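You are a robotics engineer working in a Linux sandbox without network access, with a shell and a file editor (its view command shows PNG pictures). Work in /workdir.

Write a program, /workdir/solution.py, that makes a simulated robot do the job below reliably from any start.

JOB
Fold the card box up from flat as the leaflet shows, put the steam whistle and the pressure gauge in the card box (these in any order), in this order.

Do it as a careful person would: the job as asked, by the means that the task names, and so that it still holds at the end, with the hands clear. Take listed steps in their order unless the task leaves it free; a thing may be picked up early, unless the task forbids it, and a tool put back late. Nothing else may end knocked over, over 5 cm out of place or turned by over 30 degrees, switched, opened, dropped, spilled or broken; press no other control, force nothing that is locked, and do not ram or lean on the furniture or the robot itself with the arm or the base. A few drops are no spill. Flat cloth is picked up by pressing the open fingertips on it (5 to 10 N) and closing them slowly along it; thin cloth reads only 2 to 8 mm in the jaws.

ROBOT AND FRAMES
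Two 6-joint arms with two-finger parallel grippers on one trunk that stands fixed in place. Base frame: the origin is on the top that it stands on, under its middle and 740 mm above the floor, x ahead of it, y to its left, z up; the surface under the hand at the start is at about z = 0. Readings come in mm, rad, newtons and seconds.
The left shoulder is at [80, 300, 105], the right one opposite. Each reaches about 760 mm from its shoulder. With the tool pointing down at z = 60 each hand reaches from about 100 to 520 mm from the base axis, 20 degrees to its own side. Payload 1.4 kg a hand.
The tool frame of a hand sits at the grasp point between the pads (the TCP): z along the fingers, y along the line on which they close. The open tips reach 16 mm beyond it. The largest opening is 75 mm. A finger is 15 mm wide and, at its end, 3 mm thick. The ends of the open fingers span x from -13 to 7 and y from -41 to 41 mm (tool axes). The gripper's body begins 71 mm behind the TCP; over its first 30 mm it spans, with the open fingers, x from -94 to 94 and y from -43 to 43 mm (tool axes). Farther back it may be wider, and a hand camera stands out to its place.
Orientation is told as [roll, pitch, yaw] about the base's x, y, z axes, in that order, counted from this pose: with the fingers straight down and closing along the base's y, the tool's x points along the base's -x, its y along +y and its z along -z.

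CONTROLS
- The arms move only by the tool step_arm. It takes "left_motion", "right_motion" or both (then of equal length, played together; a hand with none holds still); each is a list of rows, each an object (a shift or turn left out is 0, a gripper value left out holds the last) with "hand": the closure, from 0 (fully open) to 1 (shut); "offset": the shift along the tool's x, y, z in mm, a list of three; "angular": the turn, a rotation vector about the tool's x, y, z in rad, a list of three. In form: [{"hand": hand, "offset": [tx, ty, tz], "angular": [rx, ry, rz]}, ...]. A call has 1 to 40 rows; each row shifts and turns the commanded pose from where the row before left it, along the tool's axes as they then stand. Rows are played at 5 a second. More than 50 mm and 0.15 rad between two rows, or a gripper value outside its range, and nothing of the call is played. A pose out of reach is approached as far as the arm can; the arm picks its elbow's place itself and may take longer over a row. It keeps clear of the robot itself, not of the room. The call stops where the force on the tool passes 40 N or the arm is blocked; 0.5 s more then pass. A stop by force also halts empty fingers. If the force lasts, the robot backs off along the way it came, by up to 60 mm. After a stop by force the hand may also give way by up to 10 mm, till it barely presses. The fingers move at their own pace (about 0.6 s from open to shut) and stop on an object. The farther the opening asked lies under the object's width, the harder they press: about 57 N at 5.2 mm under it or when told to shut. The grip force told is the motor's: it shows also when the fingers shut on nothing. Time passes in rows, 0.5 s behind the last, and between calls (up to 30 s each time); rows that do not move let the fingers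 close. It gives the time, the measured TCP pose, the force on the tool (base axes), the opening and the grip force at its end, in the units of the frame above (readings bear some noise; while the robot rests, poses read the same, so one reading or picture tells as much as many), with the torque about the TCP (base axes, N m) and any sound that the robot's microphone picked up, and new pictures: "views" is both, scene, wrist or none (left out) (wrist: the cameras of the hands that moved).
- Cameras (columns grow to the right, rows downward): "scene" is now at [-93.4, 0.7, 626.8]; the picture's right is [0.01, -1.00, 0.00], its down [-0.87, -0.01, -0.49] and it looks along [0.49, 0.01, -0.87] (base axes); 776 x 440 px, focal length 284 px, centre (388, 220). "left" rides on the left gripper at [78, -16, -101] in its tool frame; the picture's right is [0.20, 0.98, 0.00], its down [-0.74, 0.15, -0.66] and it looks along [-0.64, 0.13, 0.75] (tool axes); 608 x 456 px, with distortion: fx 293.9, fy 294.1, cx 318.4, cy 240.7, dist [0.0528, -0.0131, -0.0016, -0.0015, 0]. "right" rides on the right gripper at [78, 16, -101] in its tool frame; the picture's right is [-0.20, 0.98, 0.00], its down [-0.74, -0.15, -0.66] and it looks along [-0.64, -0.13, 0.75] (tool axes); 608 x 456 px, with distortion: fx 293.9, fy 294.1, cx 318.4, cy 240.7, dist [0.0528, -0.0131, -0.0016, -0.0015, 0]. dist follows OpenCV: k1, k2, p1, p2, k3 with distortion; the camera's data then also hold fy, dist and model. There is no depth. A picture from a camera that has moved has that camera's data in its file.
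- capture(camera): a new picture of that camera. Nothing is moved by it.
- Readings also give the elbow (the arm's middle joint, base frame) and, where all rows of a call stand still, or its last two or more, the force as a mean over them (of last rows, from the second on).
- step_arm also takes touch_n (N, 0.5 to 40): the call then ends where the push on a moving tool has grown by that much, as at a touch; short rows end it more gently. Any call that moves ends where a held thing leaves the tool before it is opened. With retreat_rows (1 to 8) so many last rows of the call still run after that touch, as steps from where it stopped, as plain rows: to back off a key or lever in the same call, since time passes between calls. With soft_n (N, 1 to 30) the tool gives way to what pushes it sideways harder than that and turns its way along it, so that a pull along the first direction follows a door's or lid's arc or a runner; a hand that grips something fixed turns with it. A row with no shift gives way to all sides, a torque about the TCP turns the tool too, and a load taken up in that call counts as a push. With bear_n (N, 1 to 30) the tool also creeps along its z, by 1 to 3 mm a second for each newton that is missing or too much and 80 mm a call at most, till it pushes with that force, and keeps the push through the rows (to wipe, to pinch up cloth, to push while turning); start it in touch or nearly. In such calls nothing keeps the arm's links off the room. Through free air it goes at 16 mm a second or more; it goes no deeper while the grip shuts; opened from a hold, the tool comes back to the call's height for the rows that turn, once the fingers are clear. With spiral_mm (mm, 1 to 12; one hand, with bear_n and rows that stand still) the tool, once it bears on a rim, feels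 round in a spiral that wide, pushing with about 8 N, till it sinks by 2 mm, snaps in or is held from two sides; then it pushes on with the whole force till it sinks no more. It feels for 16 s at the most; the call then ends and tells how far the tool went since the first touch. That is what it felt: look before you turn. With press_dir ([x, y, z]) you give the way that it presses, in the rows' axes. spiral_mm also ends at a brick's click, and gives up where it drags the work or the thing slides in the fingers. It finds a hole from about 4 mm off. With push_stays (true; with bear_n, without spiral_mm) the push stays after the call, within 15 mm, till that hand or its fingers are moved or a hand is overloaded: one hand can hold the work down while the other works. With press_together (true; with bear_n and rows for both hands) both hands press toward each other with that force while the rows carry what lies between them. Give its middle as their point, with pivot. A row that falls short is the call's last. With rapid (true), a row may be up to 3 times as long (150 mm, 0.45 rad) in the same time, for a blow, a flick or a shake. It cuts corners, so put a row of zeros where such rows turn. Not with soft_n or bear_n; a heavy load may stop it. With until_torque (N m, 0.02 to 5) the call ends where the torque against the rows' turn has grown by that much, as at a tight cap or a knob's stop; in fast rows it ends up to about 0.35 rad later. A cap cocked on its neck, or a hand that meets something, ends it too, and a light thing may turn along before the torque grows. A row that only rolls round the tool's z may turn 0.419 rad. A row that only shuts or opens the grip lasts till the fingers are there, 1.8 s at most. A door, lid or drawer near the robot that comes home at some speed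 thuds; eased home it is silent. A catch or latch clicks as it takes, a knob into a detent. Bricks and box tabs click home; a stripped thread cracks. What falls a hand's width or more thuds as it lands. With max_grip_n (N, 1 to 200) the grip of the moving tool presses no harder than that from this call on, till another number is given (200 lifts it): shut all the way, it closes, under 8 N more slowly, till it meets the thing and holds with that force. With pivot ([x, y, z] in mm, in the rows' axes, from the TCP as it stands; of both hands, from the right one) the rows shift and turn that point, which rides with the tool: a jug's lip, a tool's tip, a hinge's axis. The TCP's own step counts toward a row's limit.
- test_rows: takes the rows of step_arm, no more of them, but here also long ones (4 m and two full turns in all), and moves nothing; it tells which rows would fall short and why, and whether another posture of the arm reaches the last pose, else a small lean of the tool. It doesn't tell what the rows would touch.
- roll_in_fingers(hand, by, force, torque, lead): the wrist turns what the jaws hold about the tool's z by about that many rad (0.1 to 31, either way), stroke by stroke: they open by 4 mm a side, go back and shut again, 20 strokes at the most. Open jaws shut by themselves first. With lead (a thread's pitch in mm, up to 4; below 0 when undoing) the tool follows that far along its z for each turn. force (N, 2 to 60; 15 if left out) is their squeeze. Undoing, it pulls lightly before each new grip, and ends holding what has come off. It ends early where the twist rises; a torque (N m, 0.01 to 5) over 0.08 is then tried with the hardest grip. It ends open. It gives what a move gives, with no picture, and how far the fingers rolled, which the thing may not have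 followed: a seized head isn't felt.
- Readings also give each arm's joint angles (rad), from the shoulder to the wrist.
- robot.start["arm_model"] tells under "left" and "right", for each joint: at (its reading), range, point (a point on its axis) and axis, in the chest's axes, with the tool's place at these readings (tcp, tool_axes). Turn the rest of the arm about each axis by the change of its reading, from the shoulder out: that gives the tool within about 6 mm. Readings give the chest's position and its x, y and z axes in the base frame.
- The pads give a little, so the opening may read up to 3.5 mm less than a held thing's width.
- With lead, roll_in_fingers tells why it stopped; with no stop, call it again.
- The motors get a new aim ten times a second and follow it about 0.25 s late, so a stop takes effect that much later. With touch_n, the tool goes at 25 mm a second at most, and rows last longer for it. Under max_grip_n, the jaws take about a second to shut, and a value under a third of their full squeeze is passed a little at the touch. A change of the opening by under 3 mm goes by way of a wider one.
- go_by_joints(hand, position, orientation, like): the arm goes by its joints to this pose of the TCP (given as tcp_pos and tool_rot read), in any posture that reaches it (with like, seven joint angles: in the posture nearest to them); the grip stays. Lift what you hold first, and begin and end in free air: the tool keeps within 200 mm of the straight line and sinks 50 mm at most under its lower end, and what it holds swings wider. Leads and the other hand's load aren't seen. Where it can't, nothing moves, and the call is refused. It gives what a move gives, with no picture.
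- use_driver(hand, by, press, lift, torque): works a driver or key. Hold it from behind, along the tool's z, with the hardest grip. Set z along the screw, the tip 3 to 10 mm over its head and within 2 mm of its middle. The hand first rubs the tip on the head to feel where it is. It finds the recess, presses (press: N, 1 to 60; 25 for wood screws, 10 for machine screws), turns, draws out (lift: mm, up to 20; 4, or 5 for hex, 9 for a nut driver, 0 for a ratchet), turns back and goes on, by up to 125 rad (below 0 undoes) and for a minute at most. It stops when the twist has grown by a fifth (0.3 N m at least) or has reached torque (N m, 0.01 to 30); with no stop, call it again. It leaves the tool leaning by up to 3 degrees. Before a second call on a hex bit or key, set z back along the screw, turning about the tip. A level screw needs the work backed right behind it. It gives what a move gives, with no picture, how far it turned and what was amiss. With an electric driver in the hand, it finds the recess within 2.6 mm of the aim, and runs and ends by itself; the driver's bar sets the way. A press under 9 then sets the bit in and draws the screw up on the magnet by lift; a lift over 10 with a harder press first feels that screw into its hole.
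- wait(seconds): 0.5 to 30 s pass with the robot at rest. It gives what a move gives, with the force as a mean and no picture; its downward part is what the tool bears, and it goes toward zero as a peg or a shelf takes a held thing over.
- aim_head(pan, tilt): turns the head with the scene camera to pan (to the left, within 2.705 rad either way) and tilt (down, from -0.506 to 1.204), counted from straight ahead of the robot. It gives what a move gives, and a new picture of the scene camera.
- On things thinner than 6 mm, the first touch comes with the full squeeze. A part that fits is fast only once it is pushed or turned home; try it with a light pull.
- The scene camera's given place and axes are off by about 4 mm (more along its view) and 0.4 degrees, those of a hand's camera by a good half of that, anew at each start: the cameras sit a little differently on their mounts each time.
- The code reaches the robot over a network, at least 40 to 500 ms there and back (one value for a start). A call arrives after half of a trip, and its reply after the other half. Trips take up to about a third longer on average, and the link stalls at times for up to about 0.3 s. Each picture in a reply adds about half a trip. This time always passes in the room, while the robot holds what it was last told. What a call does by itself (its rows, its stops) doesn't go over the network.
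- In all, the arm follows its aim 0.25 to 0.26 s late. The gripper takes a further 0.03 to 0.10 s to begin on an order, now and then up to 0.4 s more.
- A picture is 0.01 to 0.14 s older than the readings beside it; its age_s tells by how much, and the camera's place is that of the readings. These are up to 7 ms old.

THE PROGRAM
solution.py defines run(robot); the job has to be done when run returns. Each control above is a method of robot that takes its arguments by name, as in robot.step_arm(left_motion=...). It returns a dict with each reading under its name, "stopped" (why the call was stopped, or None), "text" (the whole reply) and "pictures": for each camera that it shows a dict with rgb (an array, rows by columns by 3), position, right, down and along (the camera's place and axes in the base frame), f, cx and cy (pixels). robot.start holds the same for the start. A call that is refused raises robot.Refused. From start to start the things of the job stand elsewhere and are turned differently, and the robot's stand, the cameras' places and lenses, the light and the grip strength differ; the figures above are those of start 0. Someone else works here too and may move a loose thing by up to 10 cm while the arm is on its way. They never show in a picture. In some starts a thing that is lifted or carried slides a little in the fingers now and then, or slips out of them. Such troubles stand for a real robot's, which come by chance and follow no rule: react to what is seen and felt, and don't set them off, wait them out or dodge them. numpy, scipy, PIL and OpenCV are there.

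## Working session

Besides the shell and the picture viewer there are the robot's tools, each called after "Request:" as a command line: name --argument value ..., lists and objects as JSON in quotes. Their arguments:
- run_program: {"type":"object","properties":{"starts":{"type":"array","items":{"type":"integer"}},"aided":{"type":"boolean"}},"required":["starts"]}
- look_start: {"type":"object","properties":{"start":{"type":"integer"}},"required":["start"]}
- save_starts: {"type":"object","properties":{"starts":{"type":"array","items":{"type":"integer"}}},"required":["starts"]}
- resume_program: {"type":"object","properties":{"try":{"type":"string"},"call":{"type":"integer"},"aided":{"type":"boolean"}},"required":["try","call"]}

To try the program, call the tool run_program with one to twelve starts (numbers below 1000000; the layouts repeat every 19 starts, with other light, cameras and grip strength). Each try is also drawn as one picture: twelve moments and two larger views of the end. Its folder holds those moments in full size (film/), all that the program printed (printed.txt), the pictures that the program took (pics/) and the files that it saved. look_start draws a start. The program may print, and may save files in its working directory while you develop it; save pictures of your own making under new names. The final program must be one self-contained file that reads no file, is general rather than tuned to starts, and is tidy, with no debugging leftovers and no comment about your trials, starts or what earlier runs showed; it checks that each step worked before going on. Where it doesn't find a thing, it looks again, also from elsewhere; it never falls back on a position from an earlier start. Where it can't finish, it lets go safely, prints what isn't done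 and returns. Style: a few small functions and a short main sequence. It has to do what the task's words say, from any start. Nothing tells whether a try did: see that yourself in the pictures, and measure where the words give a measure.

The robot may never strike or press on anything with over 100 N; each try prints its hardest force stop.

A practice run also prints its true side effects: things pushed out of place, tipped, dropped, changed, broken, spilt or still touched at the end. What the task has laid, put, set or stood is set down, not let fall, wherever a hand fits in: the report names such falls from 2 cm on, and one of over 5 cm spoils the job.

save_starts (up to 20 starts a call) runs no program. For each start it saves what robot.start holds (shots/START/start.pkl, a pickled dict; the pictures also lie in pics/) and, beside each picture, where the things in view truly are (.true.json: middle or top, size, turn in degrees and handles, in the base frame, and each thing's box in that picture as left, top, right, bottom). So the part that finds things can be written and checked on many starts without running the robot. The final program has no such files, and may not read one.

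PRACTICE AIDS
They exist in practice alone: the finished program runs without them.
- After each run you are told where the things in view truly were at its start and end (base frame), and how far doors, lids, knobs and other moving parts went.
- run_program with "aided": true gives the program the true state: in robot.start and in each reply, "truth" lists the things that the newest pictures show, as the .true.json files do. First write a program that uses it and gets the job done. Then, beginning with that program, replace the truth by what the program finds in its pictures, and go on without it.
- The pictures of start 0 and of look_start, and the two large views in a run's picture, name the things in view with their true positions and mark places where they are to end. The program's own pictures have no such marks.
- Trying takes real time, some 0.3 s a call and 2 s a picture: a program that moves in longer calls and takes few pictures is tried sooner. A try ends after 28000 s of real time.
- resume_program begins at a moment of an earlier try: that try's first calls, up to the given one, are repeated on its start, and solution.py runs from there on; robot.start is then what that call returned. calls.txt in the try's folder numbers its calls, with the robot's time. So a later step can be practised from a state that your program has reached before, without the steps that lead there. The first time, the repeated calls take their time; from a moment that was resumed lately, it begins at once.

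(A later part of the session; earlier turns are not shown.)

Request:
run_program --starts '[0,9,10,15,12]' --aided true

```text
start 0: the program ran to its end; ended at 481 s after 331 calls; force stops 0; side effects: none; picture: runs/036_start0/film.png
truly, at the start (base frame, mm): card box middle [286.0, -50.0, 2.0], turned -73.0 degrees; steam whistle middle [429.0, 269.0, 14.0], turned 179.0 degrees; card box inside top [290.0, -49.0, 3.0], turned -73.0 degrees; pressure gauge middle [302.0, -314.0, 12.0], turned -52.0 degrees; card box right inner wall middle [335.0, -214.0, 2.0], turned to 0.0 degrees (shut 90.0, open 0.0); card box right wall top middle [327.0, -189.0, 2.0], turned to 0.0 degrees (shut 90.0, open 0.0); card box right outer wall middle [319.0, -162.0, 2.0], turned to 0.0 degrees (shut 90.0, open 0.0); card box right back ear middle [400.0, -138.0, 2.0], turned to 0.0 degrees (shut 90.0, open 0.0); card box right front ear middle [238.0, -186.0, 2.0], turned to 0.0 degrees (shut 90.0, open 0.0); card box left back ear middle [333.0, 86.0, 2.0], turned to 0.0 degrees (shut 90.0, open 0.0); card box left inner wall middle [237.0, 115.0, 2.0], turned to 0.0 degrees (shut 90.0, open 0.0); card box left wall top middle [244.0, 89.0, 2.0], turned to 0.0 degrees (shut 90.0, open 0.0); card box back wall middle [368.0, -25.0, 2.0], turned to 0.0 degrees (shut 90.0, open 0.0); card box left outer wall middle [252.0, 63.0, 2.0], turned to 0.0 degrees (shut 90.0, open 0.0); card box front wall middle [204.0, -74.0, 2.0], turned to 0.0 degrees (shut 90.0, open 0.0); box leaflet middle [605.0, 37.0, 133.0], turned -88.0 degrees
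truly, at the end (base frame, mm): card box middle [245.0, 28.0, 2.0], turned -85.0 degrees; steam whistle middle [429.0, 269.0, 14.0], turned 179.0 degrees; card box inside top [249.0, 28.0, 3.0], turned -85.0 degrees; pressure gauge middle [302.0, -314.0, 12.0], turned -52.0 degrees; card box left inner wall middle [229.0, 199.0, 2.0], turned to 0.0 degrees (shut 90.0, open 0.0); card box left wall top middle [232.0, 172.0, 2.0], turned to 0.2 degrees (shut 90.0, open 0.0); card box left back ear middle [282.0, 125.0, 32.0], turned to 81.8 degrees (shut 90.0, open 0.0); card box right inner wall middle [261.0, -140.0, 21.0], turned to 12.6 degrees (shut 90.0, open 0.0); card box left outer wall middle [235.0, 145.0, 2.0], turned to 0.5 degrees (shut 90.0, open 0.0); card box left front ear middle [191.0, 118.0, 33.0], turned to 79.5 degrees (shut 90.0, open 0.0); card box right wall top middle [259.0, -116.0, 11.0], turned to 1.0 degrees (shut 90.0, open 0.0); card box right outer wall middle [256.0, -89.0, 6.0], turned to 10.3 degrees (shut 90.0, open 0.0); card box right back ear middle [299.0, -62.0, 32.0], turned to 80.4 degrees (shut 90.0, open 0.0); card box right front ear middle [208.0, -75.0, 32.0], turned to 69.9 degrees (shut 90.0, open 0.0); card box back wall middle [315.0, 34.0, 24.0], turned to 68.6 degrees (shut 90.0, open 0.0); card box front wall middle [175.0, 21.0, 24.0], turned to 67.9 degrees (shut 90.0, open 0.0)
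truly, parts that move: card box right inner wall turns from 90 (shut) to 0 (open) degrees: 0 at the start, 0 to 31.4 on the way, 12.6 at the end; card box right wall top turns from 90 (shut) to 0 (open) degrees: 0 at the start, 0 to 8.4 on the way, 1 at the end; card box right outer wall turns from 90 (shut) to 0 (open) degrees: 0 at the start, -0.2 to 73.1 on the way, 10.3 at the end; card box right back ear turns from 90 (shut) to 0 (open) degrees: 0 at the start, -1 to 152 on the way, 80.4 at the end; card box right front ear turns from 90 (shut) to 0 (open) degrees: 0 at the start, -0.2 to 151.3 on the way, 69.9 at the end; card box left back ear turns from 90 (shut) to 0 (open) degrees: 0 at the start, -1 to 153.9 on the way, 81.8 at the end; card box left inner wall turns from 90 (shut) to 0 (open) degrees: 0 at the start, 0 to 0.1 on the way, 0 at the end; card box left wall top turns from 90 (shut) to 0 (open) degrees: 0 at the start, 0 to 0.3 on the way, 0.2 at the end

start 9: the program ran to its end; ended at 451 s after 300 calls; force stops 0; side effects: kit box right side is still touched; kit box right inner is still touched; picture: runs/036_start9/film.png
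truly, at the start (base frame, mm): card box middle [280.0, -25.0, 2.0], turned -89.0 degrees; steam whistle middle [399.0, 304.0, 14.0], turned 128.0 degrees; card box inside top [284.0, -25.0, 3.0], turned -89.0 degrees; pressure gauge middle [306.0, -299.0, 12.0], turned 131.0 degrees; card box right inner wall middle [284.0, -196.0, 2.0], turned to 0.0 degrees (shut 90.0, open 0.0); card box right back ear middle [367.0, -140.0, 2.0], turned to 0.0 degrees (shut 90.0, open 0.0); card box right wall top middle [283.0, -170.0, 2.0], turned to 0.0 degrees (shut 90.0, open 0.0); card box right outer wall middle [283.0, -142.0, 2.0], turned to 0.0 degrees (shut 90.0, open 0.0); card box left inner wall middle [276.0, 147.0, 2.0], turned to 0.0 degrees (shut 90.0, open 0.0); card box left back ear middle [362.0, 94.0, 2.0], turned to 0.0 degrees (shut 90.0, open 0.0); card box left wall top middle [277.0, 120.0, 2.0], turned to 0.0 degrees (shut 90.0, open 0.0); box leaflet middle [498.0, -62.0, 133.0], turned -90.0 degrees; card box left outer wall middle [277.0, 93.0, 2.0], turned to 0.0 degrees (shut 90.0, open 0.0); card box right front ear middle [198.0, -143.0, 2.0], turned to 0.0 degrees (shut 90.0, open 0.0); card box back wall middle [366.0, -23.0, 2.0], turned to -0.0 degrees (shut 90.0, open 0.0); card box left front ear middle [193.0, 90.0, 2.0], turned to 0.0 degrees (shut 90.0, open 0.0)
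truly, at the end (base frame, mm): card box middle [264.0, 40.0, 2.0], turned -87.0 degrees; steam whistle middle [399.0, 304.0, 14.0], turned 128.0 degrees; card box inside top [268.0, 40.0, 3.0], turned -87.0 degrees; pressure gauge middle [306.0, -299.0, 12.0], turned 131.0 degrees; card box right inner wall middle [268.0, -33.0, 42.0], turned to 104.5 degrees (shut 90.0, open 0.0); card box right wall top middle [269.0, -53.0, 53.0], turned to 23.3 degrees (shut 90.0, open 0.0); card box right outer wall middle [269.0, -54.0, 26.0], turned to 88.9 degrees (shut 90.0, open 0.0); card box right front ear middle [227.0, -52.0, 30.0], turned to 89.2 degrees (shut 90.0, open 0.0); card box right back ear middle [310.0, -48.0, 30.0], turned to 89.2 degrees (shut 90.0, open 0.0); card box left back ear middle [301.0, 135.0, 30.0], turned to 82.4 degrees (shut 90.0, open 0.0); card box left front ear middle [218.0, 134.0, 30.0], turned to 77.9 degrees (shut 90.0, open 0.0); card box left outer wall middle [259.0, 157.0, 2.0], turned to 0.9 degrees (shut 90.0, open 0.0); card box front wall middle [197.0, 37.0, 25.0], turned to 75.6 degrees (shut 90.0, open 0.0); card box back wall middle [332.0, 43.0, 25.0], turned to 75.4 degrees (shut 90.0, open 0.0); card box left wall top middle [258.0, 185.0, 2.0], turned to 0.5 degrees (shut 90.0, open 0.0); card box left inner wall middle [256.0, 212.0, 3.0], turned to 0.3 degrees (shut 90.0, open 0.0)
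truly, parts that move: card box right inner wall turns from 90 (shut) to 0 (open) degrees: 0 at the start, -0.4 to 106.5 on the way, 104.5 at the end; card box right back ear turns from 90 (shut) to 0 (open) degrees: 0 at the start, -0.1 to 150.2 on the way, 89.2 at the end; card box right wall top turns from 90 (shut) to 0 (open) degrees: 0 at the start, -2 to 42.4 on the way, 23.3 at the end; card box right outer wall turns from 90 (shut) to 0 (open) degrees: 0 at the start, -0.4 to 90.5 on the way, 88.9 at the end; card box left inner wall turns from 90 (shut) to 0 (open) degrees: 0 at the start, 0 to 0.3 on the way, 0.3 at the end; card box left back ear turns from 90 (shut) to 0 (open) degrees: 0 at the start, -0.1 to 154.7 on the way, 82.4 at the end; card box left wall top turns from 90 (shut) to 0 (open) degrees: 0 at the start, 0 to 0.5 on the way, 0.5 at the end; card box left outer wall turns from 90 (shut) to 0 (open) degrees: 0 at the start, 0 to 4.5 on the way, 0.9 at the end

start 10: the program ran to its end; ended at 452 s after 320 calls; force stops 0; side effects: none; picture: runs/036_start10/film.png
truly, at the start (base frame, mm): card box middle [266.0, -48.0, 2.0], turned 77.0 degrees; steam whistle middle [401.0, 269.0, 14.0], turned 136.0 degrees; card box inside top [262.0, -47.0, 3.0], turned 77.0 degrees; pressure gauge middle [406.0, -393.0, 12.0], turned 114.0 degrees; card box left front ear middle [322.0, -181.0, 2.0], turned to 0.0 degrees (shut 90.0, open 0.0); card box left inner wall middle [227.0, -216.0, 2.0], turned to 0.0 degrees (shut 90.0, open 0.0); card box right inner wall middle [305.0, 119.0, 2.0], turned to 0.0 degrees (shut 90.0, open 0.0); card box left wall top middle [234.0, -189.0, 2.0], turned to 0.0 degrees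 (shut 90.0, open 0.0); card box left outer wall middle [240.0, -163.0, 2.0], turned to 0.0 degrees (shut 90.0, open 0.0); card box right wall top middle [299.0, 93.0, 2.0], turned to 0.0 degrees (shut 90.0, open 0.0); card box front wall middle [350.0, -68.0, 2.0], turned to 0.0 degrees (shut 90.0, open 0.0); card box right front ear middle [375.0, 47.0, 2.0], turned to 0.0 degrees (shut 90.0, open 0.0); card box right outer wall middle [293.0, 66.0, 2.0], turned to 0.0 degrees (shut 90.0, open 0.0); card box right back ear middle [210.0, 84.0, 2.0], turned to 0.0 degrees (shut 90.0, open 0.0); card box left back ear middle [158.0, -143.0, 2.0], turned to 0.0 degrees (shut 90.0, open 0.0); box leaflet middle [588.0, 1.0, 133.0], turned -91.0 degrees
truly, at the end (base frame, mm): card box middle [336.0, 39.0, 2.0], turned 135.0 degrees; steam whistle middle [401.0, 269.0, 14.0], turned 136.0 degrees; card box inside top [334.0, 36.0, 3.0], turned 135.0 degrees; pressure gauge middle [406.0, -393.0, 12.0], turned 114.0 degrees; card box right front ear middle [307.0, 130.0, 31.0], turned to 98.9 degrees (shut 90.0, open 0.0); card box right inner wall middle [216.0, 161.0, 3.0], turned to 0.4 degrees (shut 90.0, open 0.0); card box right wall top middle [235.0, 142.0, 2.0], turned to 0.6 degrees (shut 90.0, open 0.0); card box right outer wall middle [254.0, 122.0, 2.0], turned to 0.6 degrees (shut 90.0, open 0.0); card box front wall middle [386.0, 87.0, 25.0], turned to 72.1 degrees (shut 90.0, open 0.0); card box right back ear middle [241.0, 73.0, 32.0], turned to 86.2 degrees (shut 90.0, open 0.0); card box left back ear middle [375.0, -67.0, 31.0], turned to 63.1 degrees (shut 90.0, open 0.0); card box left inner wall middle [454.0, -80.0, 27.0], turned to 10.3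 degrees (shut 90.0, open 0.0); card box left wall top middle [437.0, -63.0, 16.0], turned to 1.0 degrees (shut 90.0, open 0.0); card box left outer wall middle [418.0, -44.0, 8.0], turned to 15.8 degrees (shut 90.0, open 0.0); card box back wall middle [287.0, -10.0, 24.0], turned to 69.7 degrees (shut 90.0, open 0.0); card box left front ear middle [434.0, 2.0, 31.0], turned to 79.2 degrees (shut 90.0, open 0.0)
truly, parts that move: card box left front ear turns from 90 (shut) to 0 (open) degrees: 0 at the start, -0.1 to 153.5 on the way, 79.2 at the end; card box left inner wall turns from 90 (shut) to 0 (open) degrees: 0 at the start, 0 to 17.6 on the way, 10.3 at the end; card box right inner wall turns from 90 (shut) to 0 (open) degrees: 0 at the start, -0.1 to 0.4 on the way, 0.4 at the end; card box left wall top turns from 90 (shut) to 0 (open) degrees: 0 at the start, 0 to 7.4 on the way, 1 at the end; card box left outer wall turns from 90 (shut) to 0 (open) degrees: 0 at the start, -0.2 to 67.1 on the way, 15.8 at the end; card box right wall top turns from 90 (shut) to 0 (open) degrees: 0 at the start, 0 to 0.6 on the way, 0.6 at the end; card box front wall turns from 90 (shut) to 0 (open) degrees: 0 at the start, 0 to 129.4 on the way, 72.1 at the end; card box right front ear turns from 90 (shut) to 0 (open) degrees: 0 at the start, 0 to 168.9 on the way, 98.9 at the end

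start 15: the program ran to its end; ended at 503 s after 322 calls; force stops 0; side effects: none; picture: runs/036_start15/film.png
truly, at the start (base frame, mm): card box middle [233.0, 8.0, 2.0], turned 107.0 degrees; steam whistle middle [365.0, 311.0, 14.0], turned -45.0 degrees; card box inside top [229.0, 7.0, 3.0], turned 107.0 degrees; pressure gauge middle [310.0, -278.0, 12.0], turned -6.0 degrees; card box left inner wall middle [283.0, -156.0, 2.0], turned to 0.0 degrees (shut 90.0, open 0.0); box leaflet middle [488.0, -70.0, 133.0], turned -92.0 degrees; card box left wall top middle [275.0, -130.0, 2.0], turned to 0.0 degrees (shut 90.0, open 0.0); card box left front ear middle [347.0, -79.0, 2.0], turned to 0.0 degrees (shut 90.0, open 0.0); card box left outer wall middle [267.0, -104.0, 2.0], turned to 0.0 degrees (shut 90.0, open 0.0); card box right front ear middle [280.0, 145.0, 2.0], turned to 0.0 degrees (shut 90.0, open 0.0); card box left back ear middle [186.0, -128.0, 2.0], turned to 0.0 degrees (shut 90.0, open 0.0); card box right inner wall middle [183.0, 173.0, 2.0], turned to 0.0 degrees (shut 90.0, open 0.0); card box right wall top middle [191.0, 147.0, 2.0], turned to 0.0 degrees (shut 90.0, open 0.0); card box right outer wall middle [199.0, 121.0, 2.0], turned to 0.0 degrees (shut 90.0, open 0.0); card box front wall middle [315.0, 33.0, 2.0], turned to 0.0 degrees (shut 90.0, open 0.0); card box back wall middle [151.0, -17.0, 2.0], turned to 0.0 degrees (shut 90.0, open 0.0)
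truly, at the end (base frame, mm): card box middle [249.0, -89.0, 2.0], turned 95.0 degrees; steam whistle middle [365.0, 311.0, 14.0], turned -45.0 degrees; card box inside top [245.0, -90.0, 3.0], turned 95.0 degrees; pressure gauge middle [310.0, -265.0, 12.0], turned -13.0 degrees; card box left inner wall middle [259.0, -199.0, 63.0], turned to 61.5 degrees (shut 90.0, open 0.0); card box left wall top middle [260.0, -213.0, 43.0], turned to 18.0 degrees (shut 90.0, open 0.0); card box left front ear middle [305.0, -178.0, 34.0], turned to 81.9 degrees (shut 90.0, open 0.0); card box left outer wall middle [259.0, -197.0, 21.0], turned to 51.8 degrees (shut 90.0, open 0.0); card box left back ear middle [214.0, -188.0, 32.0], turned to 79.0 degrees (shut 90.0, open 0.0); card box front wall middle [321.0, -83.0, 23.0], turned to 63.3 degrees (shut 90.0, open 0.0); card box back wall middle [180.0, -96.0, 24.0], turned to 71.0 degrees (shut 90.0, open 0.0); card box right inner wall middle [233.0, 82.0, 3.0], turned to 0.1 degrees (shut 90.0, open 0.0); card box right wall top middle [235.0, 55.0, 2.0], turned to 0.7 degrees (shut 90.0, open 0.0); card box right front ear middle [289.0, 16.0, 33.0], turned to 64.4 degrees (shut 90.0, open 0.0); box leaflet middle [488.0, -70.0, 133.0], turned -92.0 degrees; card box right outer wall middle [238.0, 28.0, 2.0], turned to 0.8 degrees (shut 90.0, open 0.0)
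truly, parts that move: card box left inner wall turns from 90 (shut) to 0 (open) degrees: 0 at the start, 0 to 107.3 on the way, 61.5 at the end; card box left wall top turns from 90 (shut) to 0 (open) degrees: 0 at the start, 0 to 52.9 on the way, 18 at the end; card box left front ear turns from 90 (shut) to 0 (open) degrees: 0 at the start, -0.5 to 154.3 on the way, 81.9 at the end; card box left outer wall turns from 90 (shut) to 0 (open) degrees: 0 at the start, -0.2 to 94.5 on the way, 51.8 at the end; card box right front ear turns from 90 (shut) to 0 (open) degrees: 0 at the start, -1.4 to 154.3 on the way, 64.4 at the end; card box left back ear turns from 90 (shut) to 0 (open) degrees: 0 at the start, -0.4 to 149.2 on the way, 79 at the end; card box right inner wall turns from 90 (shut) to 0 (open) degrees: 0 at the start, 0 to 0.2 on the way, 0.1 at the end; card box right wall top turns from 90 (shut) to 0 (open) degrees: 0 at the start, 0 to 0.7 on the way, 0.7 at the end

start 12: the program ran to its end; ended at 412 s after 244 calls; force stops 1, the hardest at 40 N; side effects: none; picture: runs/036_start12/film.png
truly, at the start (base frame, mm): card box middle [315.0, -48.0, 2.0], turned -81.0 degrees; steam whistle middle [347.0, 215.0, 14.0], turned -134.0 degrees; card box inside top [319.0, -48.0, 3.0], turned -81.0 degrees; pressure gauge middle [471.0, -187.0, 12.0], turned -78.0 degrees; card box right inner wall middle [342.0, -218.0, 2.0], turned to 0.0 degrees (shut 90.0, open 0.0); card box right wall top middle [338.0, -191.0, 2.0], turned to 0.0 degrees (shut 90.0, open 0.0); card box right outer wall middle [333.0, -164.0, 2.0], turned to 0.0 degrees (shut 90.0, open 0.0); card box right back ear middle [416.0, -150.0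, 2.0], turned to 0.0 degrees (shut 90.0, open 0.0); card box right front ear middle [250.0, -177.0, 2.0], turned to 0.0 degrees (shut 90.0, open 0.0); card box left inner wall middle [288.0, 121.0, 2.0], turned to 0.0 degrees (shut 90.0, open 0.0); card box left back ear middle [380.0, 80.0, 2.0], turned to 0.0 degrees (shut 90.0, open 0.0); box leaflet middle [554.0, 96.0, 133.0], turned -97.0 degrees; card box left wall top middle [292.0, 95.0, 2.0], turned to 0.0 degrees (shut 90.0, open 0.0); card box left outer wall middle [296.0, 68.0, 2.0], turned to 0.0 degrees (shut 90.0, open 0.0); card box back wall middle [399.0, -35.0, 2.0], turned to 0.0 degrees (shut 90.0, open 0.0); card box front wall middle [230.0, -62.0, 2.0], turned to 0.0 degrees (shut 90.0, open 0.0)
truly, at the end (base frame, mm): card box middle [252.0, 158.0, 2.0], turned -86.0 degrees; steam whistle middle [351.0, 222.0, 14.0], turned -146.0 degrees; card box inside top [256.0, 159.0, 3.0], turned -86.0 degrees; card box right inner wall middle [262.0, 4.0, 49.0], turned to 14.7 degrees (shut 90.0, open 0.0); card box right back ear middle [302.0, 65.0, 32.0], turned to 77.0 degrees (shut 90.0, open 0.0); card box right wall top middle [261.0, 22.0, 30.0], turned to 1.3 degrees (shut 90.0, open 0.0); card box right front ear middle [215.0, 61.0, 31.0], turned to 79.3 degrees (shut 90.0, open 0.0); card box right outer wall middle [259.0, 45.0, 15.0], turned to 32.8 degrees (shut 90.0, open 0.0); card box back wall middle [321.0, 163.0, 24.0], turned to 70.8 degrees (shut 90.0, open 0.0); card box front wall middle [184.0, 154.0, 25.0], turned to 73.1 degrees (shut 90.0, open 0.0); card box left back ear middle [290.0, 256.0, 32.0], turned to 79.8 degrees (shut 90.0, open 0.0); card box left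 front ear middle [202.0, 253.0, 31.0], turned to 72.2 degrees (shut 90.0, open 0.0); card box left outer wall middle [245.0, 276.0, 2.0], turned to -0.0 degrees (shut 90.0, open 0.0); card box left wall top middle [243.0, 303.0, 2.0], turned to 0.0 degrees (shut 90.0, open 0.0); card box left inner wall middle [241.0, 330.0, 2.0], turned to -0.0 degrees (shut 90.0, open 0.0); box leaflet middle [554.0, 96.0, 133.0], turned -97.0 degrees
truly, parts that move: card box right inner wall turns from 90 (shut) to 0 (open) degrees: 0 at the start, 0 to 36.1 on the way, 14.7 at the end; card box right wall top turns from 90 (shut) to 0 (open) degrees: 0 at the start, 0 to 7.2 on the way, 1.3 at the end; card box right outer wall turns from 90 (shut) to 0 (open) degrees: 0 at the start, -0.2 to 74.6 on the way, 32.8 at the end; card box right back ear turns from 90 (shut) to 0 (open) degrees: 0 at the start, -0.1 to 153.3 on the way, 77 at the end; card box right front ear turns from 90 (shut) to 0 (open) degrees: 0 at the start, -0.7 to 150 on the way, 79.3 at the end; card box left inner wall turns from 90 (shut) to 0 (open) degrees: 0 at the start, 0 to 0.1 on the way, -0 at the end; card box left back ear turns from 90 (shut) to 0 (open) degrees: 0 at the start, -0.1 to 152.5 on the way, 79.8 at the end; card box left wall top turns from 90 (shut) to 0 (open) degrees: 0 at the start, 0 to 0.3 on the way, 0 at the end
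```

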